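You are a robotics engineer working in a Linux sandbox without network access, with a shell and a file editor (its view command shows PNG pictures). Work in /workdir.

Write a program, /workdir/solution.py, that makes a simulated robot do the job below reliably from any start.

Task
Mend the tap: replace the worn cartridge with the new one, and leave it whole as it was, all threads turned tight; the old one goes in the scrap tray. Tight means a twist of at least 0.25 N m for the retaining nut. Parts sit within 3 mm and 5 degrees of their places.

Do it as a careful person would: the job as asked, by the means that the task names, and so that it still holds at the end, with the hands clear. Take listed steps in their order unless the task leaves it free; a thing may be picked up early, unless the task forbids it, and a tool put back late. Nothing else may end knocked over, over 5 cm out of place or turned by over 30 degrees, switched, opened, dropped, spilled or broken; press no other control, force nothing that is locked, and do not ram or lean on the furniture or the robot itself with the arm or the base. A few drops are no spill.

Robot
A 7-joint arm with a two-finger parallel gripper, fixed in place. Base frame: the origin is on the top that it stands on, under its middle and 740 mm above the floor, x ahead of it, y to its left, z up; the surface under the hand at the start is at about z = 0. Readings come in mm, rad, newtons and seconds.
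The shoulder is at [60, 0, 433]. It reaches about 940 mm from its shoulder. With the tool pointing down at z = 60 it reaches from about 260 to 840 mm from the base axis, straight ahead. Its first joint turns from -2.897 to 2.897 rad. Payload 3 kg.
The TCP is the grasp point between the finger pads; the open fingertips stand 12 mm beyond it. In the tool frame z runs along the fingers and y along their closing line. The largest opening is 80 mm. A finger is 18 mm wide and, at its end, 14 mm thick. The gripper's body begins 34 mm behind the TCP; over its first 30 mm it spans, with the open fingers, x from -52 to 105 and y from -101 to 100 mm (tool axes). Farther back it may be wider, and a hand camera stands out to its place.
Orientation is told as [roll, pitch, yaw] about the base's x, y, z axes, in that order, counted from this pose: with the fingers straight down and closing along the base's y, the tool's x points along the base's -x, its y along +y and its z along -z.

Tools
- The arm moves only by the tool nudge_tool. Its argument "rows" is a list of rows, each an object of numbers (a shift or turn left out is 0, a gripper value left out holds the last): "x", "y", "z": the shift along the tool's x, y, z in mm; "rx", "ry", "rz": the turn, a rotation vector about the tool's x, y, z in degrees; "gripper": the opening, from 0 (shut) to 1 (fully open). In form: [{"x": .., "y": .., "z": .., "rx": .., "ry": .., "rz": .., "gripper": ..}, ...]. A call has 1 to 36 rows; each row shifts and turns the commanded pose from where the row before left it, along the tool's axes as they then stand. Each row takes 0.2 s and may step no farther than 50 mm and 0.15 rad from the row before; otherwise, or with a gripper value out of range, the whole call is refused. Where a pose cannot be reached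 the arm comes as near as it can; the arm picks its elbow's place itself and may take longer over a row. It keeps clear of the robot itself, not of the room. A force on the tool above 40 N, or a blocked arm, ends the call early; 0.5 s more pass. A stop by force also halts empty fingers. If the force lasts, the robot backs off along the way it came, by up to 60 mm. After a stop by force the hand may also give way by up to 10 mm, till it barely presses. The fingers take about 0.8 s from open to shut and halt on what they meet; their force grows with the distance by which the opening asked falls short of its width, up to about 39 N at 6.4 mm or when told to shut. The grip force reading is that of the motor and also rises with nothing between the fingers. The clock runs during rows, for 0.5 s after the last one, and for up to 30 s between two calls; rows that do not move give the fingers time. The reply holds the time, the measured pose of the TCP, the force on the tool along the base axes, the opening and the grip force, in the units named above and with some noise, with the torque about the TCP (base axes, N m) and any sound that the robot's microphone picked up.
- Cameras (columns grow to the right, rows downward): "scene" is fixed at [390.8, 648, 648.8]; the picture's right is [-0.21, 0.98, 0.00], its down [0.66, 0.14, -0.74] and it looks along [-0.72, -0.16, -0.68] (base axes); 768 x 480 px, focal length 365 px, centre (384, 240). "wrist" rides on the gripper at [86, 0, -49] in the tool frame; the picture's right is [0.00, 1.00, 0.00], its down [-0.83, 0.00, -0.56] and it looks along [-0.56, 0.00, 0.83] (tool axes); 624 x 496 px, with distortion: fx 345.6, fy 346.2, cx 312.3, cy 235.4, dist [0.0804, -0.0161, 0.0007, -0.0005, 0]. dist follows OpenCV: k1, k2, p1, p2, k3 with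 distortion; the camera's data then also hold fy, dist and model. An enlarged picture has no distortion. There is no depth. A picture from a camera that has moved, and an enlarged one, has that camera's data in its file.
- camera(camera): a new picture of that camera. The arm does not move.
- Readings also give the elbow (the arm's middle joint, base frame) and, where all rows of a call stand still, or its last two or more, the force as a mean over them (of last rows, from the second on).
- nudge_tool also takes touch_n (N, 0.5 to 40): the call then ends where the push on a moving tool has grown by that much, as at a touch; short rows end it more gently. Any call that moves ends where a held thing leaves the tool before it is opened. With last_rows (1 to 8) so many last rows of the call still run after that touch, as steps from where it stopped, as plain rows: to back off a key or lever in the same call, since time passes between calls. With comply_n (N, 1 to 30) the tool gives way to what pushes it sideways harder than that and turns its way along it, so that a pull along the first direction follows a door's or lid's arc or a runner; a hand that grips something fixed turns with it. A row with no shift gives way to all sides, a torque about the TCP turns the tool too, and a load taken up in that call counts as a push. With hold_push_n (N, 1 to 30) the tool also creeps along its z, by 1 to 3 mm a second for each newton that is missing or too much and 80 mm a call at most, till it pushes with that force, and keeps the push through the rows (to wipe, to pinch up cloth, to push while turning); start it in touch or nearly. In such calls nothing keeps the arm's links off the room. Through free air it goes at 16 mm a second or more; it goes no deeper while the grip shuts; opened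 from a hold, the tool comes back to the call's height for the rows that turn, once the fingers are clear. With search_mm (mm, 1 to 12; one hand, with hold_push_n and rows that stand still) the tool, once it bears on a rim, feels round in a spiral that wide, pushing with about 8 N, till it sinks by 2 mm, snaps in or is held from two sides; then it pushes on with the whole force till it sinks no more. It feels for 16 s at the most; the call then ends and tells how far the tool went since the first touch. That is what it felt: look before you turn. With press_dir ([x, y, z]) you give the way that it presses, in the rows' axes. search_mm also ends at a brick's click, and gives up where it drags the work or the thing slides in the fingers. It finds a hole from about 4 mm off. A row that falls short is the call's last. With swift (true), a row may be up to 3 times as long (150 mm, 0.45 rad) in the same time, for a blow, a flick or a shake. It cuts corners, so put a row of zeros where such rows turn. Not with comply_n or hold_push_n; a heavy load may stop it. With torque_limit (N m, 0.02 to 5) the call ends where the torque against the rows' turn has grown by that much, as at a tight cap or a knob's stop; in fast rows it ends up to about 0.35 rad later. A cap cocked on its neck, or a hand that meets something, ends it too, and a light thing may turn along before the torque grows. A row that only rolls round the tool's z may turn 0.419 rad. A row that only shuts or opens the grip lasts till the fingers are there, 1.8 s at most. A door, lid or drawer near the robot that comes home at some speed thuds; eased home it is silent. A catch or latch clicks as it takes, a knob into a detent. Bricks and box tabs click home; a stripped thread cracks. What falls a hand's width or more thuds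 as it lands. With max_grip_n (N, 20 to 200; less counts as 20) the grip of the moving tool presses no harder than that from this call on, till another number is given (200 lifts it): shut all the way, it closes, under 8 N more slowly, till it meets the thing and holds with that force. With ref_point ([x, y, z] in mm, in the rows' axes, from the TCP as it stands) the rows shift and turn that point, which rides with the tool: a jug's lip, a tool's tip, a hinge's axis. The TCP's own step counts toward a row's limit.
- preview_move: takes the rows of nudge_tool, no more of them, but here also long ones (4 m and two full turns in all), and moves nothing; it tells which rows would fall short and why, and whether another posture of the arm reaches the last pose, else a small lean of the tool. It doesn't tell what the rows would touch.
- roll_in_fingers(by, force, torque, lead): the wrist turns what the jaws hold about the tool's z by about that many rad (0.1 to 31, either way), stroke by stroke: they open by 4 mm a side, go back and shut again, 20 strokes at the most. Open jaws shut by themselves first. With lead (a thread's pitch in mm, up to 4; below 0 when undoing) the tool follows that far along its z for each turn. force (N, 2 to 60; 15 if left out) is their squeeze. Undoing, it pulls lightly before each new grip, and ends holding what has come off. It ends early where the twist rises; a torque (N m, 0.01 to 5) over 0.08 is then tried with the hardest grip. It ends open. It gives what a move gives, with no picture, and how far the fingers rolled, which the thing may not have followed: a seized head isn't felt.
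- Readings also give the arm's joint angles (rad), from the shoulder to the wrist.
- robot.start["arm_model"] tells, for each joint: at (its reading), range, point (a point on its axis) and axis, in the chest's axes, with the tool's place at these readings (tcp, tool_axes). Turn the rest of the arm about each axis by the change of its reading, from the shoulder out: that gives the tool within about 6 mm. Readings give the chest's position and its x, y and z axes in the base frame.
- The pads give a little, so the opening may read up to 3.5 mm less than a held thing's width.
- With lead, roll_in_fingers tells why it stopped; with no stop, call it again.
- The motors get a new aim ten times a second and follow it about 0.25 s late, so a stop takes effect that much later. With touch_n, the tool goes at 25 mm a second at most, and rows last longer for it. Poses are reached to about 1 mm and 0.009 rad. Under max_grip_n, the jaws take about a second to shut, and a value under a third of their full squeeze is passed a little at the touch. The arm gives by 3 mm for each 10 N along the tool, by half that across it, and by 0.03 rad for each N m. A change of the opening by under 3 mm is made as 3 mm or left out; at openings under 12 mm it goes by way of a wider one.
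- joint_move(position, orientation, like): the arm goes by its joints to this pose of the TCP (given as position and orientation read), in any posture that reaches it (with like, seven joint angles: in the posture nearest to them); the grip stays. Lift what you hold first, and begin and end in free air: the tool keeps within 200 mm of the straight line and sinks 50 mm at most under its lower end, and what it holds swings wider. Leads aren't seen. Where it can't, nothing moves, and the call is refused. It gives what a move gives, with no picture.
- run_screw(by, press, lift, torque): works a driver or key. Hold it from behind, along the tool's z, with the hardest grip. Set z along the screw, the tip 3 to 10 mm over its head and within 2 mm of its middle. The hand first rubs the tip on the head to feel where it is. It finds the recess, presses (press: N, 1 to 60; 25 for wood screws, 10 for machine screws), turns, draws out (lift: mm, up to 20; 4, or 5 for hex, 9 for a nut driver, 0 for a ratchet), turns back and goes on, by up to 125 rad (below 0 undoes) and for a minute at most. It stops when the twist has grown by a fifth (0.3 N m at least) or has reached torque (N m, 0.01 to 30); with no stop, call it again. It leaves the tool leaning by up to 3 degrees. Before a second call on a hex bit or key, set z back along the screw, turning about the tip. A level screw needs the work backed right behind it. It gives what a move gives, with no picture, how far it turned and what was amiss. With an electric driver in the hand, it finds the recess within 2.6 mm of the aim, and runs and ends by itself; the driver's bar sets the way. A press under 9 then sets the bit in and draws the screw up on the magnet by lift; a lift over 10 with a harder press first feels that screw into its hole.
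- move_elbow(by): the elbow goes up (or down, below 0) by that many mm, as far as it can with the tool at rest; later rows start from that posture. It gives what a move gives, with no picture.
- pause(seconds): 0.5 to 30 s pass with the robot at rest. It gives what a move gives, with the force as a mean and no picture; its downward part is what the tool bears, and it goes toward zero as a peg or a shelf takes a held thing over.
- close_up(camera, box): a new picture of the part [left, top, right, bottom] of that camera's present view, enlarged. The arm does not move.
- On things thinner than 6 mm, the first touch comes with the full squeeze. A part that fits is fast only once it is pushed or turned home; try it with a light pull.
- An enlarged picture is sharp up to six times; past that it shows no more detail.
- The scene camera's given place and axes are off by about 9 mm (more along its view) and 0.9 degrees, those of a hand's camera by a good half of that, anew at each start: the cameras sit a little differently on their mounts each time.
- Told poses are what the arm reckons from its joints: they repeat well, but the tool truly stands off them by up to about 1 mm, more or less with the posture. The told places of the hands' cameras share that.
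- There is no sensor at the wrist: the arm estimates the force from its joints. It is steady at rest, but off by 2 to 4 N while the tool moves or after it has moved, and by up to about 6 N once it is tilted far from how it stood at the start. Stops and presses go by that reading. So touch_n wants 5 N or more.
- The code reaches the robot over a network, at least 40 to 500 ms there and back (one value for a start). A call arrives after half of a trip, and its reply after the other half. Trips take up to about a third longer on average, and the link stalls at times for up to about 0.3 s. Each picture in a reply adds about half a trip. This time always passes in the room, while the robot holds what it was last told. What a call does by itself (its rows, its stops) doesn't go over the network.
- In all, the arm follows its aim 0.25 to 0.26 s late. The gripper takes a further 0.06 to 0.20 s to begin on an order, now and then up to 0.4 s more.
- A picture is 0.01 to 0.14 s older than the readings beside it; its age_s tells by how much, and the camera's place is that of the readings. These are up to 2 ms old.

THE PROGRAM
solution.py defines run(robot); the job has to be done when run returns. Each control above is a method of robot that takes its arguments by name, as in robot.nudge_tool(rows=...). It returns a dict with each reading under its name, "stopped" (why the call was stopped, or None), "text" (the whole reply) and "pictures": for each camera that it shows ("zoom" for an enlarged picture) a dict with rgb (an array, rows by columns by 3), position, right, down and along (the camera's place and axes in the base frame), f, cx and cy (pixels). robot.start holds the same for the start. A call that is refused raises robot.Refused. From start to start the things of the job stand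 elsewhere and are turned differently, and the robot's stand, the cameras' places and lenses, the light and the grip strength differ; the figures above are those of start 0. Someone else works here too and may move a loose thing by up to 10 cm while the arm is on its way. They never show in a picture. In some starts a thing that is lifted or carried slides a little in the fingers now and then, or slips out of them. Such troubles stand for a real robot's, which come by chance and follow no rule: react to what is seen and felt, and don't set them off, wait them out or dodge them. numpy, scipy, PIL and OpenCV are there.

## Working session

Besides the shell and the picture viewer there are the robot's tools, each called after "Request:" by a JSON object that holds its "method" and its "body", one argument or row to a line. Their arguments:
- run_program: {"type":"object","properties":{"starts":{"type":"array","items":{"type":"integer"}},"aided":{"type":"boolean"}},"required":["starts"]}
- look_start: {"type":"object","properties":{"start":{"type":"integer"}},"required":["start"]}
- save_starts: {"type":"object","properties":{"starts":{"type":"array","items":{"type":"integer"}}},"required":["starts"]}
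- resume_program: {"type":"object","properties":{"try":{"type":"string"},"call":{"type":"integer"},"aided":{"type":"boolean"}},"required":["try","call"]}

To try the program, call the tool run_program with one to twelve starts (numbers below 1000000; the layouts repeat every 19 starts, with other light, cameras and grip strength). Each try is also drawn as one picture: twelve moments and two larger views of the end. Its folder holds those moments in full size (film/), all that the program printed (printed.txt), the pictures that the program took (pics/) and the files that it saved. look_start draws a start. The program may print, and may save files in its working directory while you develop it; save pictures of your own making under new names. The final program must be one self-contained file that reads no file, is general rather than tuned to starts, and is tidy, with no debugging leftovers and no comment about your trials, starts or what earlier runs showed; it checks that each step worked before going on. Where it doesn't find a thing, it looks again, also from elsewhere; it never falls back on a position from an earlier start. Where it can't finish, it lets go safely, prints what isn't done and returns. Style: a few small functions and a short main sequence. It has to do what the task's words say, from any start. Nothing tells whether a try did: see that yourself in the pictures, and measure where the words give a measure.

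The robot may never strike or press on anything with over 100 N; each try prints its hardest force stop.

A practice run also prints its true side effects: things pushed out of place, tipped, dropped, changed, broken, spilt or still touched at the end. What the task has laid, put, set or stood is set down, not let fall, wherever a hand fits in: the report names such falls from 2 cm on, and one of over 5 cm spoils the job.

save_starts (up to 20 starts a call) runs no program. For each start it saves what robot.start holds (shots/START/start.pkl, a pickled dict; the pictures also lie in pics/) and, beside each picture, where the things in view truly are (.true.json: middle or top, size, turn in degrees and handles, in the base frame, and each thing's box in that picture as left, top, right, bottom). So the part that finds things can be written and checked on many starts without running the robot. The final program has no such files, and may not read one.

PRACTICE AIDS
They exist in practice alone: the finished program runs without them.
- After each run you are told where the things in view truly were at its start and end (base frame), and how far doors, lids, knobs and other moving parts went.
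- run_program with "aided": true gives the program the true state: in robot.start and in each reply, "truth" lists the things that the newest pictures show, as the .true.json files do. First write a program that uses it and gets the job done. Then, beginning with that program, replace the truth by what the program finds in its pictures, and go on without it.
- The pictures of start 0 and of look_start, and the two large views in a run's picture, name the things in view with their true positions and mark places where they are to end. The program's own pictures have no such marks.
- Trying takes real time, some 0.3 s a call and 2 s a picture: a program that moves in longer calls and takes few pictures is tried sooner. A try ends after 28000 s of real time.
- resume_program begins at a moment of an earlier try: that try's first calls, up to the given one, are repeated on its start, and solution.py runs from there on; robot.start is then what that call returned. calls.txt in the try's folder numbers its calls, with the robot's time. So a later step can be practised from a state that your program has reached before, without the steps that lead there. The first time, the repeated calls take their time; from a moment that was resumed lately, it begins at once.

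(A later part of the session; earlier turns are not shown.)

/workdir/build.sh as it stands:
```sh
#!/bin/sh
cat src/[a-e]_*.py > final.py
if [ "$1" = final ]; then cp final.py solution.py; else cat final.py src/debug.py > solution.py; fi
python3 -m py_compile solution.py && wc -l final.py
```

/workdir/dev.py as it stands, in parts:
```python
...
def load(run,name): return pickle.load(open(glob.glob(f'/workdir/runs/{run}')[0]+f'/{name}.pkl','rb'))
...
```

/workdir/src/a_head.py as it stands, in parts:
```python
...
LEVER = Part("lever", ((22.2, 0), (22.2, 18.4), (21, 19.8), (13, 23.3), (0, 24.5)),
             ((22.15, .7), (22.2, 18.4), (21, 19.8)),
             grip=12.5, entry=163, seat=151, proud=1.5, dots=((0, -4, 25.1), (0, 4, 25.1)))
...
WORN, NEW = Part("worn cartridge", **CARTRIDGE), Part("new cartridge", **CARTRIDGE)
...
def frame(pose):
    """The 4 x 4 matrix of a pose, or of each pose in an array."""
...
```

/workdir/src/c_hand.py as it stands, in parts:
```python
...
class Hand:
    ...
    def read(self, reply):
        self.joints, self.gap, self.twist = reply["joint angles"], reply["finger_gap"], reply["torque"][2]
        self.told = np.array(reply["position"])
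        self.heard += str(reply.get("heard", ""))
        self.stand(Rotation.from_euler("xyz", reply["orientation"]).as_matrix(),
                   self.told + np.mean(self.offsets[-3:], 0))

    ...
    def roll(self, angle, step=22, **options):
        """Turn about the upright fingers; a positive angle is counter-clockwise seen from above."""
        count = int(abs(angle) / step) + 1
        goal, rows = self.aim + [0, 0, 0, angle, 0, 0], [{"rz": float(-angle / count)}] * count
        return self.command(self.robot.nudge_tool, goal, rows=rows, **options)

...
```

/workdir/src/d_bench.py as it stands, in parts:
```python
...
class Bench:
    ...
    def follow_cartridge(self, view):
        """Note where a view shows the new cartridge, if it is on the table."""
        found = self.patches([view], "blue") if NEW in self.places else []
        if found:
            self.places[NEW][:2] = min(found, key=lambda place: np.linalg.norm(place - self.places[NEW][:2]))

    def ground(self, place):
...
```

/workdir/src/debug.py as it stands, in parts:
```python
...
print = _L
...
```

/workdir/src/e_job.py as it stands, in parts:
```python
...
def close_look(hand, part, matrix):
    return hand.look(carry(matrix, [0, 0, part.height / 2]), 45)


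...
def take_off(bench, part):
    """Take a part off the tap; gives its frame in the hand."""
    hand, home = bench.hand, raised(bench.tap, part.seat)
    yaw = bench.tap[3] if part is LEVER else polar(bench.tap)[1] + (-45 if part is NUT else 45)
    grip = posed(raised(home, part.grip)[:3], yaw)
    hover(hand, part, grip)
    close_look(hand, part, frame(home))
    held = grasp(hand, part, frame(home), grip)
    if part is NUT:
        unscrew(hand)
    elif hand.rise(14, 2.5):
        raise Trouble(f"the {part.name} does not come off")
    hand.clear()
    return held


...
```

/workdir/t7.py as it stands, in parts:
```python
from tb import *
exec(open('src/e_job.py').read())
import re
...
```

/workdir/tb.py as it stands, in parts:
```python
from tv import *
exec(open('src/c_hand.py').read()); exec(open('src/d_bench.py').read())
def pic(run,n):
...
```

```bash
cd /workdir && sed -n 330,470p runs/024_start19/log.txt | cut -c1-200 | sed 's/stopped in row/STOP/; s/the force on the tool changed by as much as was asked.*//' 
```

```text
 351.5    #187 nudge_2 {'touch_n': 8} [112.7 360.3 171.  160.    0.1  -0.1] F [-0.1, -1.4, -1.4] Tz 0.09 gap 33.9 q3 0.0  
 351.5    > measure(new cartridge, M[  -0.47   -0.38  -40.16 -159.95   -0.4    -0.18])
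 351.5     #188 pic | cartridge [115.0, 360.0, 166.0] y90 t1 z129.0
 351.5     < fit(pic188, new cartridge, M[113.   361.34 128.82   0.03   0.44  -0.18]) = (M[113.13 361.31 128.76  -0.32   0.34  -0.39], 3.25)
 351.5    < measure = M[  -0.6    -0.39  -40.23 -160.3    -0.37    0.05]
 353.6    #189 nudge_2 {'touch_n': 8} [113.  360.1 166.  160.    0.1  -0.1] F [0.0, 0.1, -1.6] Tz 0.02 gap 33.9 q3 0.0  
 354.8    #190 nudge_2 {'touch_n': 8} [112.6 360.1 161.8 160.4  -0.1   0.2] F [-1.0, 0.9, -1.6] Tz -0.09 gap 33.9 q3 -0.0  
 356.8    #191 nudge_26 {'touch_n': 5} [112.8 360.3 157.1 160.4  -0.1   0.2] F [0.7, 0.3, 0.2] Tz 0.01 gap 33.9 q3 -0.0 STOP 6: 
 356.8    new cartridge (0, 0, 0) 23.038919197205615 [-0.47  0.43]
 358.3    #192 nudge_3  [112.9 360.2 170.8 160.4  -0.1   0.2] F [-0.9, -0.7, -1.1] Tz 0.1 gap 33.9 q3 -0.0  
 359.3    #193 nudge_1 {'touch_n': 8} [112.9 360.2 170.7 160.4  -0.1   0.2] F [-0.9, -0.8, -1.1] Tz 0.1 gap 33.9 q3 -0.0  
 359.3    > measure(new cartridge, M[  -0.6    -0.39  -40.23 -160.3    -0.37    0.05])
 359.3     #194 pic | cartridge [115.0, 360.0, 166.0] y91 t1 z129.0
 359.3     < fit(pic194, new cartridge, M[112.84 361.34 128.63   0.13   0.24  -0.02]) = (M[112.82 361.35 128.61   0.12   0.25  -0.04], 3.27)
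 359.3    < measure = M[  -0.57   -0.39  -40.25 -160.3    -0.38    0.06]
 361.4    #195 nudge_2 {'touch_n': 8} [113.7 359.7 166.7 160.4  -0.1   0.2] F [-0.5, -0.6, -1.0] Tz 0.06 gap 33.9 q3 -0.0  
 362.8    #196 nudge_3 {'touch_n': 8} [113.8 359.7 162.5 160.4  -0.1   0.2] F [-0.3, 0.0, 0.0] Tz -0.01 gap 33.9 q3 -0.0  
 368.4    #197 nudge_26 {'touch_n': 5} [113.3 360.1 134.1 160.4   0.2  -0.2] F [-0.3, 0.6, -0.5] Tz 0.01 gap 33.9 q3 -0.0 STOP 24: 
 368.4    new cartridge (0, 0, 0) 0.10213298865537013 [0.31 0.35]
 368.4   > let_go(new cartridge)
 370.3    #198 nudge_2  [113.3 360.2 134.1 160.4   0.2  -0.3] F [0.1, 0.5, -0.4] Tz -0.02 gap 51.0 q3 -0.0  
 372.1    #199 nudge_5  [113.6 360.1 236.1 160.4   0.2  -0.3] F [-0.2, 0.1, -1.1] Tz -0.12 gap 51.0 q3 -0.0  
 372.1   > height_on_tap(new cartridge)
 373.9    #200 nudge_5  [114.3 360.1 236.6 126.4   0.1   0.1] F [0.1, 1.1, 0.5] Tz -0.03 gap 51.0 q3 0.0  
 373.9    #201 pic | cartridge [116.0, 360.0, 129.0] y91 t0 z92.0
 373.9    < fit(pic201, new cartridge, M[113.22 361.1   92.     0.04  -0.     0.  ]) = (M[113.48 361.21  92.1    0.7   -0.     0.  ], 2.94)
 373.9   < height_on_tap = 0.10
 373.9   HEIGHT new cartridge 0.10286722733741271
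 373.9  > do(retaining nut)
 373.9   > pick_up(retaining nut)
 373.9    > locate(retaining nut)
 373.9     > watch([ 130.   525.     0.  -178.9    0.    -0. ], 0)
 376.8      #202 nudge_6  [126.1 484.3 236.1  82.1  -0.5   0.2] F [-0.3, 0.6, -0.3] Tz -0.03 gap 51.0 q3 0.1  
 376.8     #203 pic
 376.8     > sight_standing(retaining nut, [ 130.   525.     0.  -178.9    0.    -0. ])
 376.8      #204 pic
 376.8      #205 pic
 376.8      < fit(pic205, retaining nut, M[ 130.   525.     0.  -178.9    0.     0. ]) = (M[ 129.51  525.36    0.   -178.9    -0.      0.  ], 3.87)
 376.8     < sight_standing = [ 129.51  525.36    0.   -178.9    -0.      0.  ]
 376.8    < locate = [ 129.51  525.36    0.   -178.9    -0.      0.  ]
 376.8    < best_yaw(retaining nut, [ 129.51  525.36    0.   -178.9    -0.      0.  ]) = 220.00
 376.8    > lift(retaining nut, [ 129.51  525.36    0.   -178.9    -0.      0.  ], 25.50, 220.00)
 376.8     > hover(retaining nut, [129.51 525.36  25.5  220.     0.    -0.  ])
 380.4      #206 nudge_2  [126.1 483.9 236.1  82.3  -0.3   0.2] F [-0.1, 0.5, -0.6] Tz -0.02 gap 67.9 q3 0.1  
 385.1      #207 nudge_19  [130.4 524.1 236.2 220.3   0.    0. ] F [0.0, 0.6, 0.3] Tz -0.02 gap 67.9 q3 0.3  
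 387.1      #208 nudge_6  [130.1 524.7  54.3 220.    0.    0. ] F [-0.4, 2.5, -1.0] Tz 0.0 gap 67.9 q3 0.1  
 387.1     #209 pic
 387.1     < fit(pic209, retaining nut, M[ 129.51  525.36    0.   -178.9     0.      0.  ]) = (M[ 129.68  525.24    0.   -178.9    -0.      0.  ], 4.02)
 387.1     > grasp(retaining nut, M[ 129.68  525.24    0.   -178.9    -0.      0.  ], [129.68 525.24  25.5  220.     0.    -0.  ])
 389.7      #210 nudge_1 {'touch_n': 10} [130.1 524.4  30.2 220.1   0.    0. ] F [0.1, 0.5, 0.5] Tz 0.15 gap 67.9 q3 0.1  
 390.8      #211 nudge_1 {'touch_n': 10} [130.1 524.3  27.1 220.    0.    0. ] F [0.8, 2.1, 0.4] Tz 0.15 gap 67.9 q3 0.1  
 392.7      #212 nudge_2  [130.1 524.4  27.2 220.    0.    0. ] F [0.8, 2.3, 0.5] Tz 0.14 gap 48.6 q3 0.1  
 392.7     < grasp = M[ -0.35   0.   -25.66 -38.87  -0.     0.  ]
 395.4     #213 nudge_9  [130.  523.8 237.  220.1   0.    0. ] F [0.4, 1.9, -1.1] Tz 0.02 gap 48.6 q3 0.4  
 395.4     > measure(retaining nut, M[ -0.35   0.   -25.66 -38.87  -0.     0.  ])
 395.4      #214 pic | nut [131.0, 524.0, 223.0] y-86 t0 z209.0
 395.4      < fit(pic214, retaining nut, M[ 129.78  525.09  209.19 -178.79    0.02   -0.02]) = (M[ 129.66  525.12  209.4  -178.79   -0.2     0.14], 4.21)
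 395.4     < measure = M[ -0.28  -0.11 -25.45 -38.87   0.07  -0.27]
 395.4    < lift = M[ -0.28  -0.11 -25.45 -38.87   0.07  -0.27]
 395.4   < pick_up = M[ -0.28  -0.11 -25.45 -38.87   0.07  -0.27]
 395.4   > insert(retaining nut, M[ -0.28  -0.11 -25.45 -38.87   0.07  -0.27])
 398.0    #215 nudge_5  [114.3 359.6 235.6 216.7   0.1  -0.2] F [-0.7, 0.9, -1.9] Tz 0.0 gap 48.6 q3 0.4  
 398.0    > measure(retaining nut, M[ -0.28  -0.11 -25.45 -38.87   0.07  -0.27])
 398.0     #216 pic | nut [115.0, 360.0, 222.0] y-89 t0 z208.0
 398.0     < fit(pic216, retaining nut, M[114.07 361.3  209.04 177.89  -0.21   0.  ]) = (M[114.12 361.28 209.06 177.89  -0.2   -0.01], 4.30)
 398.0    < measure = M[ -0.3   -0.06 -25.44 -38.87   0.07  -0.25]
 399.8    #217 nudge_1  [113.4 360.3 202.  216.8   0.1  -0.1] F [0.4, 0.7, -1.9] Tz -0.14 gap 48.6 q3 0.4  
 402.3    #218 nudge_2 {'touch_n': 8} [113.3 359.8 161.  216.8   0.4  -0.1] F [-1.5, -0.4, -0.3] Tz -0.02 gap 48.6 q3 0.3  
 402.3    > measure(retaining nut, M[ -0.3   -0.06 -25.44 -38.87   0.07  -0.25])
 402.3     #219 pic | nut [114.0, 360.0, 148.0] y-89 t0 z134.0
 402.3     < fit(pic219, retaining nut, M[113.2  361.17 134.03 177.88   0.17   0.07]) = (M[113.22 361.22 134.06 177.88   0.17   0.08], 4.25)
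 402.3    < measure = M[ -0.35  -0.08 -25.4  -38.87   0.07  -0.26]
 404.5    #220 nudge_3 {'touch_n': 8} [113.7 359.9 156.1 216.7   0.4  -0.1] F [0.0, 0.8, -1.2] Tz 0.11 gap 48.6 q3 0.3  
 405.9    #221 nudge_3 {'touch_n': 8} [113.2 360.1 151.7 216.2  -0.1  -0.2] F [-0.3, 0.2, -1.3] Tz -0.03 gap 48.6 q3 0.3  
 408.9    #222 nudge_13 {'touch_n': 5} [113.5 360.1 141.7 216.2  -0.   -0.2] F [0.2, 0.7, 1.3] Tz 0.13 gap 48.5 q3 0.2 STOP 10: 
 408.9    retaining nut (0, 0, 0) 0.6987527868957102 [0.14 0.43]
 408.9   > screw_on()
 411.5    #223 nudge_9 {'torque_limit': 0.4} [114.  360.4 141.   36.4   0.1  -0.3] F [3.4, 1.9, -4.4] Tz 0.09 gap 48.4 q3 -0.3  
 411.5    stroke 179.80494531931055 -0.04000000000000001 179.80494531931055
 411.5    > new_bite([113.06 361.26 139.85 216.19  -0.02  -0.16])
 413.4     #224 nudge_2  [114.  360.4 141.   36.6   0.1  -0.3] F [0.8, 0.1, -0.2] Tz 0.02 gap 61.4 q3 -0.3  
 416.0     #225 nudge_9  [113.  360.  142.2 216.9   0.3  -0.5] F [-0.3, 0.2, -0.6] Tz 0.07 gap 61.4 q3 0.2  
 417.1     #226 nudge_1  [113.1 360.  142.1 215.9   0.1   0.1] F [0.1, -0.2, -0.6] Tz 0.09 gap 61.4 q3 0.3  
 418.7     #227 nudge_2  [113.2 359.8 142.  215.8   0.1   0.1] F [0.5, -0.9, -0.3] Tz 0.13 gap 48.4 q3 0.3  
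 421.3    #228 nudge_9 {'torque_limit': 0.4} [114.6 360.7 141.1  35.4  -0.    0. ] F [3.4, 4.4, -1.3] Tz -0.11 gap 48.4 q3 -0.3  
 421.3    stroke 180.3777312264869 -0.24 360.18267654579745
 421.3    > new_bite([113.06 361.26 139.1  216.19  -0.02  -0.16])
 423.2     #229 nudge_2  [114.6 360.7 141.   35.6  -0.    0. ] F [-0.4, -0.6, -1.2] Tz -0.05 gap 61.4 q3 -0.2  
 425.8     #230 nudge_9  [113.7 359.5 142.  217.1   0.   -0.3] F [0.6, 1.2, -0.5] Tz -0.04 gap 61.4 q3 0.3  
 426.9     #231 nudge_1  [113.1 360.2 140.8 216.5  -0.   -0.2] F [0.1, 1.4, -0.5] Tz -0.1 gap 61.4 q3 0.3  
 428.8     #232 nudge_2  [113.3 360.  140.8 216.1  -0.   -0.2] F [3.0, 2.1, 0.2] Tz -0.07 gap 48.4 q3 0.2  
 431.8    #233 nudge_9 {'torque_limit': 0.4} [114.1 360.5 140.   35.7   0.1  -0.1] F [5.7, 2.8, -0.4] Tz 0.03 gap 48.4 q3 -0.2  
 431.8    stroke 180.43491241436456 0.1 540.617588960162
 431.8    > new_bite([113.06 361.26 138.35 216.19  -0.02  -0.16])
 433.7     #234 nudge_2  [114.1 360.5 140.   35.5   0.2  -0. ] F [-0.9, 0.2, -0.6] Tz -0.08 gap 61.4 q3 -0.2  
 436.3     #235 nudge_9  [112.7 359.7 141.1 217.1   0.1  -0.1] F [0.5, 1.7, 1.1] Tz -0.02 gap 61.4 q3 0.3  
 437.4     #236 nudge_1  [112.6 359.7 140.6 216.1   0.1  -0.4] F [0.2, 1.0, -0.4] Tz -0.09 gap 61.4 q3 0.2  
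 439.4     #237 nudge_2  [112.6 359.6 140.4 216.   -0.5  -0.2] F [-0.3, 1.4, -0.7] Tz -0.05 gap 48.4 q3 0.2  
 442.1    #238 nudge_9 {'torque_limit': 0.4} [115.1 361.  139.9  35.6   0.2  -0.1] F [3.8, 3.8, -0.9] Tz 0.11 gap 48.4 q3 -0.2  
 442.1    stroke 180.37801770865514 0.16 720.9956066688171
 442.1    > new_bite([113.06 361.26 137.6  216.19  -0.02  -0.16])
 444.0     #239 nudge_2  [115.1 361.  139.9  35.5   0.2  -0.1] F [0.5, 0.1, -0.5] Tz 0.01 gap 61.4 q3 -0.2  
 446.6     #240 nudge_9  [113.4 360.  140.6 217.   -0.1  -0.4] F [-0.3, 0.3, -0.1] Tz -0.04 gap 61.4 q3 0.3  
 447.6     #241 nudge_1  [112.4 359.8 139.5 216.4  -0.   -0.2] F [-0.5, 1.3, 0.3] Tz 0.0 gap 61.4 q3 0.3  
 449.3     #242 nudge_2  [112.8 359.3 139.4 216.3  -0.1  -0.3] F [-0.1, 0.4, 0.2] Tz 0.07 gap 48.4 q3 0.3  
 451.9    #243 nudge_9 {'torque_limit': 0.4} [115.1 361.1 138.4  35.7   0.1  -0.1] F [7.5, 5.0, 0.3] Tz 0.08 gap 48.4 q3 -0.2  
 451.9    stroke 180.6064846249753 0.009999999999999995 901.6020912937925
 451.9    > new_bite([113.06 361.26 136.85 216.19  -0.02  -0.16])
 453.8     #244 nudge_2  [115.1 361.1 138.4  35.8   0.1  -0.1] F [0.4, -0.5, 0.5] Tz 0.07 gap 61.4 q3 -0.2  
 456.4     #245 nudge_9  [112.2 359.9 139.7 216.9  -0.3  -0.1] F [1.1, 0.4, -0.5] Tz -0.13 gap 61.4 q3 0.3  
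 457.4     #246 nudge_1  [112.3 359.8 138.6 216.2  -0.4   0. ] F [0.3, 0.4, -0.5] Tz -0.12 gap 61.4 q3 0.3  
 459.4     #247 nudge_2  [112.5 359.4 138.6 216.2  -0.5  -0.1] F [0.0, -0.1, 0.4] Tz -0.11 gap 48.5 q3 0.3  
 462.1    #248 nudge_9 {'torque_limit': 0.4} [115.3 361.1 137.8  35.6   0.2  -0.2] F [9.6, 5.8, -2.4] Tz 0.06 gap 48.4 q3 -0.2  
 462.1    stroke 180.60771648979738 0.16999999999999998 1082.20980778359
 462.1    > new_bite([113.06 361.26 136.09 216.19  -0.02  -0.16])
 463.9     #249 nudge_2  [115.3 361.1 137.8  35.3   0.1  -0.4] F [0.3, 0.6, -1.6] Tz 0.0 gap 61.4 q3 -0.2  
 466.8     #250 nudge_9  [112.4 358.9 138.8 216.9  -0.2  -0.3] F [0.1, 0.8, 0.7] Tz 0.09 gap 61.4 q3 0.3  
 467.8     #251 nudge_1  [112.3 359.5 137.7 216.7  -0.1  -0.2] F [1.0, 1.4, 0.5] Tz 0.03 gap 61.4 q3 0.3  
 469.7     #252 nudge_2  [112.5 359.4 137.7 216.3  -0.1  -0.2] F [1.4, 0.9, 0.2] Tz 0.05 gap 48.5 q3 0.2  
 472.4    #253 nudge_9 {'torque_limit': 0.4} [115.1 361.1 136.9  35.8   0.2  -0.2] F [9.3, 5.8, -0.9] Tz 0.03 gap 48.4 q3 -0.2  
 472.4    stroke 180.49215089798835 -0.020000000000000004 1262.7019586815782
 472.4    > new_bite([113.06 361.26 135.34 216.19  -0.02  -0.16])
 474.2     #254 nudge_2  [115.1 361.1 136.9  36.1   0.1  -0.2] F [0.7, 0.4, -1.1] Tz -0.02 gap 61.4 q3 -0.2  
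 476.9     #255 nudge_9  [112.8 359.8 138.2 216.9  -0.1  -0.4] F [-0.9, 0.7, -0.3] Tz 0.07 gap 61.4 q3 0.3  
 477.9     #256 nudge_1  [112.5 359.8 137.1 216.4  -0.1  -0.2] F [0.4, 0.5, -0.5] Tz 0.04 gap 61.4 q3 0.3  
 480.0     #257 nudge_2  [112.9 359.6 137.1 216.2  -0.1  -0.4] F [3.2, 0.6, 0.0] Tz -0.03 gap 48.4 q3 0.3  
 480.0   TROUBLE a move was refused: the rows must be a list of 1 to 36 entries
 480.0   > recover(retaining nut)
 481.6    #258 nudge_2  [112.9 359.5 137.1 216.2  -0.1  -0.4] F [3.0, 0.7, 0.0] Tz -0.03 gap 48.4 q3 0.3  
 482.9    #259 nudge_5 {'touch_n': 12} [112.8 359.5 137.2 216.3  -0.2  -0.4] F [0.7, -0.3, 0.0] Tz -0.03 gap 48.4 q3 0.3 STOP 2: 
 482.9    > let_go(retaining nut)
 484.3     #260 nudge_2  [112.9 359.5 137.1 216.3  -0.2  -0.3] F [0.1, -0.1, 0.1] Tz 0.0 gap 65.4 q3 0.3  
 485.9     #261 nudge_4  [113.3 359.2 236.8 216.4  -0.1  -0.2] F [0.3, 0.5, -0.8] Tz 0.02 gap 65.4 q3 0.7  
 485.9    > height_on_tap(retaining nut)
 487.0     #262 move_e0 {'by': 150} [112.8 359.4 236.8 216.3  -0.2  -0.3] F [0.5, 0.6, -0.9] Tz 0.04 gap 65.4 q3 0.7  {'out of reach, approached ': 'row 1'}
 490.4     #263 nudge_12  [114.2 360.4 236.6 126.4  -0.    0.3] F [1.0, -0.8, -0.7] Tz -0.04 gap 65.4 q3 0.9  
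 490.4     #264 pic | nut [114.0, 360.0, 123.0] y91 t0 z109.0
 490.4     < fit(pic264, retaining nut, M[113.22 361.1  108.     0.04  -0.     0.  ]) = (M[113.15 360.93 109.63   0.04  -0.     0.  ], 4.07)
 490.4    < height_on_tap = 1.63
 490.4   > take_off(retaining nut)
 490.4    > hover(retaining nut, [113.22 361.1  133.5   36.62  -0.     0.  ])
```

```bash
cd /workdir && sed -n 55,135p runs/024_start21/log.txt | cut -c1-220
```

```text
  47.7  #29 pic
  51.5  #30 nudge_12  [ 383.8 -285.7  376.5   49.     0.1    0.1] F [0.9, -0.2, -1.0] Tz -0.01 gap 79.9 q3 0.0  
  51.5  #31 pic
  55.2  #32 nudge_12  [ 383.6 -285.2  375.6  138.6   -0.1    0.1] F [0.7, -1.1, -0.8] Tz -0.06 gap 79.9 q3 -0.2  
  55.2  #33 pic
  55.2  < patches((pic27, pic29, pic31, pic33), red) = ([ 530. -260.])
  55.2  < patches((pic27, pic29, pic31, pic33), blue) = ([ 660. -185.])
  55.2  > do(lever)
  55.2   > take_off(lever)
  55.2    > hover(lever, [ 358.44 -263.74  163.5   -90.03    0.     -0.  ])
  57.7     #34 nudge_2  [ 383.5 -285.3  375.9  138.3   -0.2    0.2] F [0.2, -0.5, 0.0] Tz -0.11 gap 62.2 q3 -0.2  
  64.8     #35 nudge_31  [ 360.1 -264.5  236.7  -90.2   -0.2    0.2] F [0.9, -0.9, -0.5] Tz 0.13 gap 62.2 q3 0.2  
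  65.8     #36 nudge_1  [ 359.4 -264.2  202.5  -90.     0.3   -0.1] F [1.5, -1.6, 1.5] Tz 0.09 gap 62.2 q3 0.2  
  65.8    #37 pic
  65.8    > grasp(lever, M[ 358.44 -263.74  151.    -90.03    0.      0.  ], [ 358.44 -263.74  163.5   -90.03    0.     -0.  ])
  68.5     #38 nudge_1 {'touch_n': 10} [ 359.6 -264.4  167.9  -90.     0.2   -0.1] F [-0.8, -1.2, 0.7] Tz 0.17 gap 62.2 q3 0.2  
  69.5     #39 nudge_1 {'touch_n': 10} [ 359.6 -263.8  164.5  -90.    -0.2    0.2] F [0.5, -1.5, 1.2] Tz 0.12 gap 62.2 q3 0.2  
  71.5     #40 nudge_2  [ 359.5 -264.   164.5  -90.    -0.2    0.2] F [0.4, -1.2, 1.7] Tz 0.11 gap 44.8 q3 0.2  
  71.5    < grasp = M[  0.07   0.   -12.01  -0.02   0.17   0.17]
  73.5    #41 nudge_6  [ 359.3 -264.   179.1  -90.    -0.2    0.2] F [1.6, -0.6, -2.1] Tz -0.17 gap 44.8 q3 0.2  {'heard': 'pop'}
  75.0    #42 nudge_3  [ 359.5 -264.1  236.5  -90.    -0.1    0.2] F [1.1, -1.7, -2.6] Tz -0.12 gap 44.8 q3 0.3  
  75.0   < take_off = M[  0.07   0.   -12.01  -0.02   0.17   0.17]
  75.0   < free_spot(lever, -0.17) = ([ 175. -345.    0.], 3.43)
  75.0   > set_down(lever, M[  0.07   0.   -12.01  -0.02   0.17   0.17], [ 175. -345.    0.], 3.43)
  78.8    #43 nudge_13  [ 176.3 -345.6  236.     3.1    0.    -0.5] F [1.3, 0.6, -2.0] Tz -0.15 gap 44.8 q3 -0.2  
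  78.8    #44 pic | lever [207.0, -344.0, 238.0] y94 t0 z222.0 | cartridge [360.0, -265.0, 129.0] y0 t0 z92.0
  78.8    < patches((pic44), blue) = ([ 735. -275.])
  78.8    > measure(lever, M[  0.07   0.   -12.01  -0.02   0.17   0.17])
  78.8     #45 pic
  78.8     < fit(pic45, lever, M[ 175.56 -345.4   222.17    3.49    0.19   -0.14]) = (M[ 178.23 -344.95  221.41    4.      0.63   -2.95], 2.77)
  78.8    < measure = M[  2.76   0.28 -12.79   0.49   0.44  -2.66]
  78.8    > lower([ 172.86 -345.41   12.9     3.43   -0.16    2.66])
  82.1     #46 nudge_5  [ 174.  -345.6   94.7    3.7   -0.     2.8] F [2.3, -1.0, 0.5] Tz 0.01 gap 0.0 q3 -0.1 stopped in row 5: the held thing left the tool; the commanded pose is now the measured one 
  82.1   TROUBLE a part slipped out of the fingers
  82.1   > recover(lever)
  83.3    #47 nudge_2  [ 173.8 -345.2   94.7    3.7   -0.     2.7] F [2.3, -1.0, 0.4] Tz 0.02 gap 0.0 q3 -0.1  
  83.3    > let_go(lever)
  85.3     #48 nudge_2  [ 173.8 -345.2   94.7    3.7   -0.     2.8] F [2.3, -1.0, 0.4] Tz 0.02 gap 59.9 q3 -0.1  
  87.3     #49 nudge_6  [ 174.  -346.   236.9    3.7   -0.     2.7] F [0.8, -1.6, -1.3] Tz -0.23 gap 59.9 q3 -0.2  
  87.3   > pick_up(lever)
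  87.3    > locate(lever)
  87.3     > watch([ 172.86 -344.89    0.      3.72   -0.      0.  ], 0)
  90.3      #50 nudge_11  [ 161.4 -306.9  236.2  -71.9    0.1    0.2] F [0.1, -0.3, 0.1] Tz -0.02 gap 59.9 q3 -0.1  
  90.3     #51 pic | lever [182.0, -434.0, 12.0] y-109 t176 z-7.0
  90.3     < patches((pic51), blue) = ()
  90.3     > sight_standing(lever, [ 172.86 -344.89    0.      3.72   -0.      0.  ])
  90.3      #52 pic
  90.3      < find_dots(pic52, [ 172.86 -344.89   25.1 ], 120) = None
  90.3     > watch([ 172.86 -344.89    0.      3.72   -0.      0.  ], 90)
  94.8      #53 nudge_13  [ 135.9 -357.7  236.4   18.3   -0.1    0.2] F [1.2, -1.9, 0.0] Tz -0.21 gap 59.9 q3 -0.4  
  94.8     #54 pic | ring [360.0, -264.0, 140.0] y0 t0 z136.0
  94.8     < patches((pic54), blue) = ([ 690. -180.])
  94.8     > sight_standing(lever, [ 172.86 -344.89    0.      3.72   -0.      0.  ])
  94.8      #55 pic
  94.8      < find_dots(pic55, [ 172.86 -344.89   25.1 ], 120) = None
  94.8     > watch([ 172.86 -344.89    0.      3.72   -0.      0.  ], 180)
  99.1      #56 nudge_12  [ 186.5 -383.4  236.5  108.1   -0.2    0.1] F [-0.1, -1.4, 0.0] Tz -0.05 gap 59.9 q3 -0.5  
  99.1     #57 pic
  99.1     < patches((pic57), blue) = ()
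  99.1     > sight_standing(lever, [ 172.86 -344.89    0.      3.72   -0.      0.  ])
  99.1      #58 pic
  99.1      < find_dots(pic58, [ 172.86 -344.89   25.1 ], 120) = None
  99.1     > watch([ 172.86 -344.89    0.      3.72   -0.      0.  ], -90)
 101.3      #59 move_e0 {'by': 150} [ 186.3 -383.4  236.5  107.9   -0.2    0.1] F [-0.1, -1.5, -0.1] Tz -0.03 gap 59.9 q3 -0.5  {'out of reach, approached ': 'row 1'}
 109.3      #60 nudge_36  [ 211.5 -333.   236.8 -162.1    0.1    0. ] F [1.2, -1.8, 0.2] Tz 0.03 gap 59.9 q3 -0.1  
 109.3     #61 pic
 109.3     < patches((pic61), blue) = ()
 109.3     > sight_standing(lever, [ 172.86 -344.89    0.      3.72   -0.      0.  ])
 109.3      #62 pic
 109.3      < find_dots(pic62, [ 172.86 -344.89   25.1 ], 120) = None
 109.3     > watch([ 172.86 -344.89    0.      3.72   -0.      0.  ], 45)
 114.9      #63 nudge_19  [ 138.3 -327.3  236.9  -26.7   -0.1   -0.2] F [1.5, -0.2, 0.5] Tz 0.0 gap 59.9 q3 -0.5  
 114.9     #64 pic
 114.9     < patches((pic64), blue) = ([ 675. -180.])
 114.9     > sight_standing(lever, [ 172.86 -344.89    0.      3.72   -0.      0.  ])
 114.9      #65 pic
 114.9      < find_dots(pic65, [ 172.86 -344.89   25.1 ], 120) = None
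 114.9     > watch([ 172.86 -344.89    0.      3.72   -0.      0.  ], 135)
 117.1      #66 move_e0 {'by': 150} [ 138.  -327.4  236.6  -26.9   -0.1   -0.2] F [1.5, -0.5, 0.4] Tz 0.01 gap 59.9 q3 -0.5  {'out of reach, approached ': 'row 1'}
 120.3      #67 nudge_12  [ 155.6 -381.4  236.6   63.4    0.2    0.1] F [1.0, -0.1, 0.5] Tz -0.1 gap 59.9 q3 -0.8  
 120.3     #68 pic
```

```bash
cd /workdir && ls runs | tail -40; grep -l "left the tool" runs/*/log.txt; grep -B3 "left the tool" runs/02[12]*/log.txt | cut -c1-230
```

```text
017_start0
018_start1
018_start10
018_start13
018_start15
018_start17
018_start18
018_start2
018_start3
018_start5
018_start6
018_start7
018_start9
019_start0
019_start11
019_start12
019_start14
019_start16
019_start4
019_start8
020_start0
021_start19
021_start21
021_start26
021_start28
022_start19
022_start21
022_start28
022_start40
022_start41
022_start42
022_start43
022_start44
022_start46
022_start48
022_start49
022_start50
023_start46
024_start19
024_start21
runs/021_start21/log.txt
runs/021_start28/log.txt
runs/022_start28/log.txt
runs/022_start40/log.txt
runs/024_start21/log.txt
runs/021_start21/log.txt- 318.4   < measure_held = M[ -0.93   0.   -43.99 159.77   0.4    0.4 ]
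runs/021_start21/log.txt- 318.4  < pick_up = M[ -0.93   0.   -43.99 159.77   0.4    0.4 ]
runs/021_start21/log.txt- 318.4  > insert(new cartridge, M[ -0.93   0.   -43.99 159.77   0.4    0.4 ])
runs/021_start21/log.txt: 323.0   #186 nudge_29  [ 516.2 -249.7  234.5   -6.1    0.1   -0. ] F [0.0, -1.0, 0.4] Tz -0.02 gap 11.1 q3 0.3 stopped in row 15: the held thing left the tool; the commanded pose is now the measured one 
--
runs/021_start28/log.txt- 298.0   < grasp = M[ 18.62   0.   -40.19  75.17   0.38 -24.98]
runs/021_start28/log.txt- 298.0   < free_spot(new cartridge, [687.19 514.03   0.   -65.74  -0.     0.  ]) = [595.  480.    0.  221.9   0.    0. ]
runs/021_start28/log.txt- 298.0   > set_down(new cartridge, M[ 18.62   0.   -40.19  75.17   0.38 -24.98], [595.   480.     0.   -63.18   0.     0.  ])
runs/021_start28/log.txt: 300.2    #174 nudge_6  [687.6 514.1 233.7 219.2  16.  -19.2] F [-0.3, 1.2, -1.6] Tz -0.18 gap 0.0 q3 0.3 stopped in row 6: the held thing left the tool; the commanded pose is now the measured one {'heard'
--
runs/022_start28/log.txt- 103.5  < free_spot(new cartridge, [369.18 209.44   0.   -45.     0.     0.  ]) = [400.    30.     0.    50.04   0.     0.  ]
runs/022_start28/log.txt- 105.2  #76 nudge_2  [686.9 513.6  79.8 219.2  15.6 -19.5] F [-0.1, 0.6, -1.5] Tz -0.21 gap 33.7 q3 0.3  
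runs/022_start28/log.txt- 105.2  #77 pic | cartridge [689.0, 513.0, 75.0] y28 t0 z38.0
runs/022_start28/log.txt: 107.0  #78 nudge_3  [686.8 513.6 149.6 219.2  15.6 -19.5] F [-0.2, 1.9, -0.9] Tz -0.35 gap 0.0 q3 0.3 stopped in row 3: the held thing left the tool; the commanded pose is now the measured one 
--
runs/022_start40/log.txt- 101.3  < grasp = M[   0.1     0.    -41.5  -176.54    0.17   -0.11]
runs/022_start40/log.txt- 101.3  #77 pic | cartridge [668.0, -183.0, 37.0] y-41 t0 z0.0
runs/022_start40/log.txt- 101.3  < free_spot(new cartridge, [ 360.04 -265.32    0.    -89.98    0.      0.  ]) = [ 205.  -300.     0.   -19.2    0.     0. ]
runs/022_start40/log.txt: 103.2  #78 nudge_2  [ 668.3 -182.6   79.2   49.9   -0.2   -0.1] F [0.2, 0.1, 1.6] Tz 0.28 gap 8.6 q3 0.1 stopped in row 2: the held thing left the tool; the commanded pose is now the measured one 
```

View /workdir/runs/024_start21/film.png

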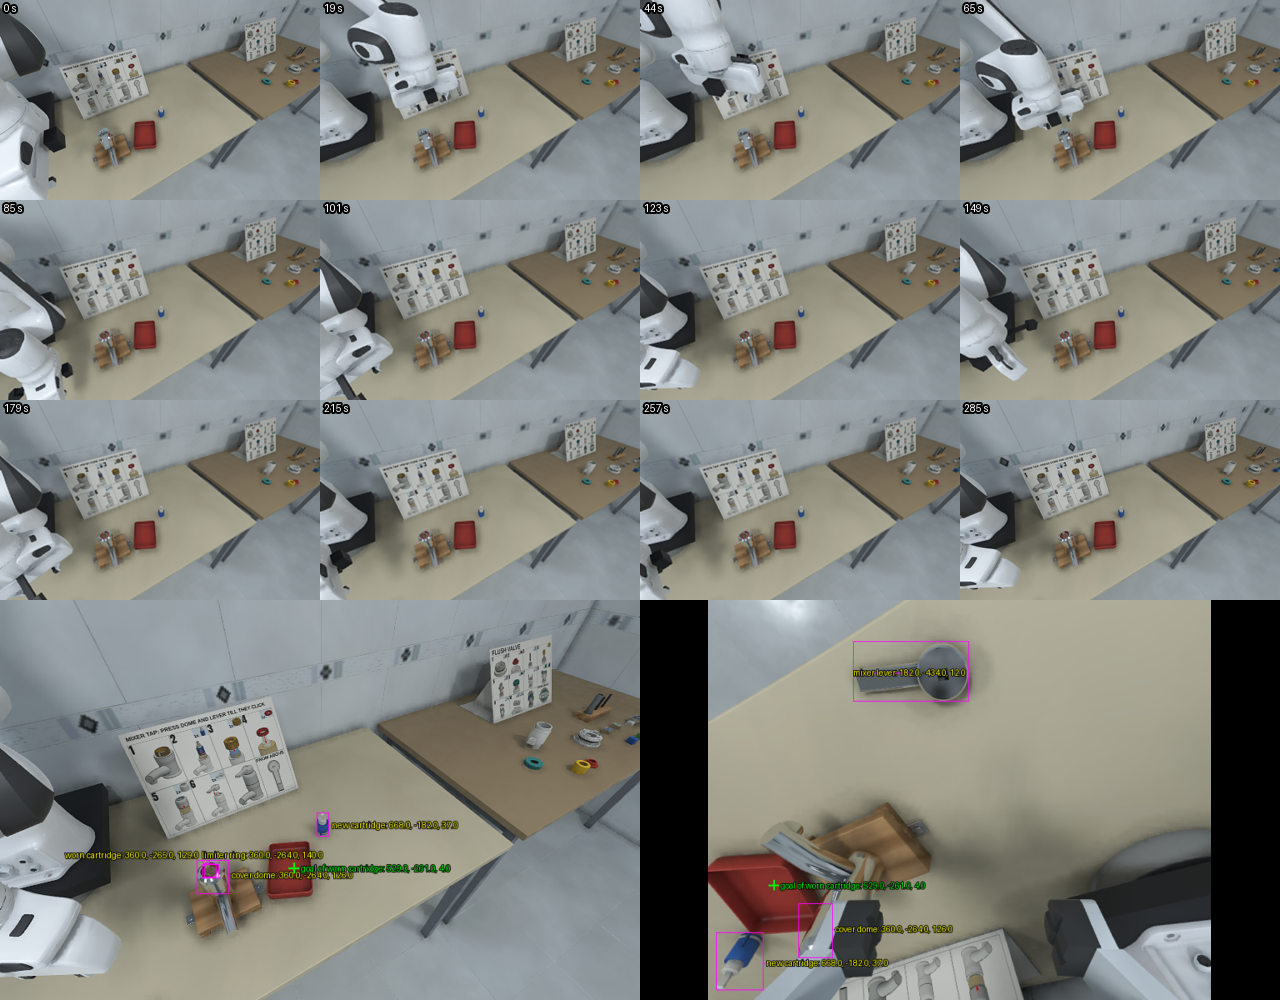

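```bash
cd /workdir
python3 - <<'E'
import re
p='src/c_hand.py'; s=open(p).read()
s=s.replace("count = int(abs(angle) / step) + 1","count = min(int(abs(angle) / step) + 1, 36)")
open(p,'w').write(s)
p='src/e_job.py'; s=open(p).read()
s=s.replace("    close_look(hand, part, frame(home))\n","")
open(p,'w').write(s)
p='src/d_bench.py'; s=open(p).read()
s=s.replace('''        if found:
            self.places[NEW][:2] = min(found, key=lambda place: np.linalg.norm(place - self.places[NEW][:2]))
''','''        found = [place for place in found if np.linalg.norm(place - view.eye[:2]) < 300]
        if found:
            self.places[NEW][:2] = min(found, key=lambda place: np.linalg.norm(place - self.places[NEW][:2]))
''')
open(p,'w').write(s)
E
./build.sh; cat tb.py; python3 - <<'E'
import pickle,cv2,numpy as np
ims=[]
for n in (44,51,54):
    P=pickle.load(open(f'/workdir/runs/024_start21/p{n}.pkl','rb'))
    ims.append(cv2.cvtColor(cv2.imdecode(P['rgb'],1),cv2.COLOR_RGB2BGR))
print([i.shape for i in ims])
cv2.imwrite('/workdir/tmp/a.png',np.hstack([cv2.resize(i,(624,496)) for i in ims]))
E
```

```text
985 final.py
from tv import *
exec(open('src/c_hand.py').read()); exec(open('src/d_bench.py').read())
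def pic(run,n):
    P=pickle.load(open(f'/workdir/runs/{run}/p{n}.pkl','rb')); P['rgb']=cv2.imdecode(P['rgb'],1)
    H=np.eye(4); H[:3,:3]=Rotation.from_euler('xyz',P['ori']).as_matrix(); H[:3,3]=P['tcp']; P['H']=H
    return View(P,P['mount'])
def pics(run,where=None):
    import re
    for n in sorted(int(re.findall(r'p(\d+)\.pkl',f)[0]) for f in glob.glob(f'/workdir/runs/{run}/p*.pkl')):
        v=pic(run,n)
        if where is None or where in v.picture['stack']: yield n,v
PARTS={p.name:p for p in(LEVER,DOME,RING,NUT,WORN,NEW)}
def true(v,name=None):
    T=[t for t in v.picture['truth'] or [] if (name or v.picture['part']) in t['name'] and 'centre' in t]
    return T[0] if T else None
[(497, 624, 3), (497, 624, 3), (497, 624, 3)]
```

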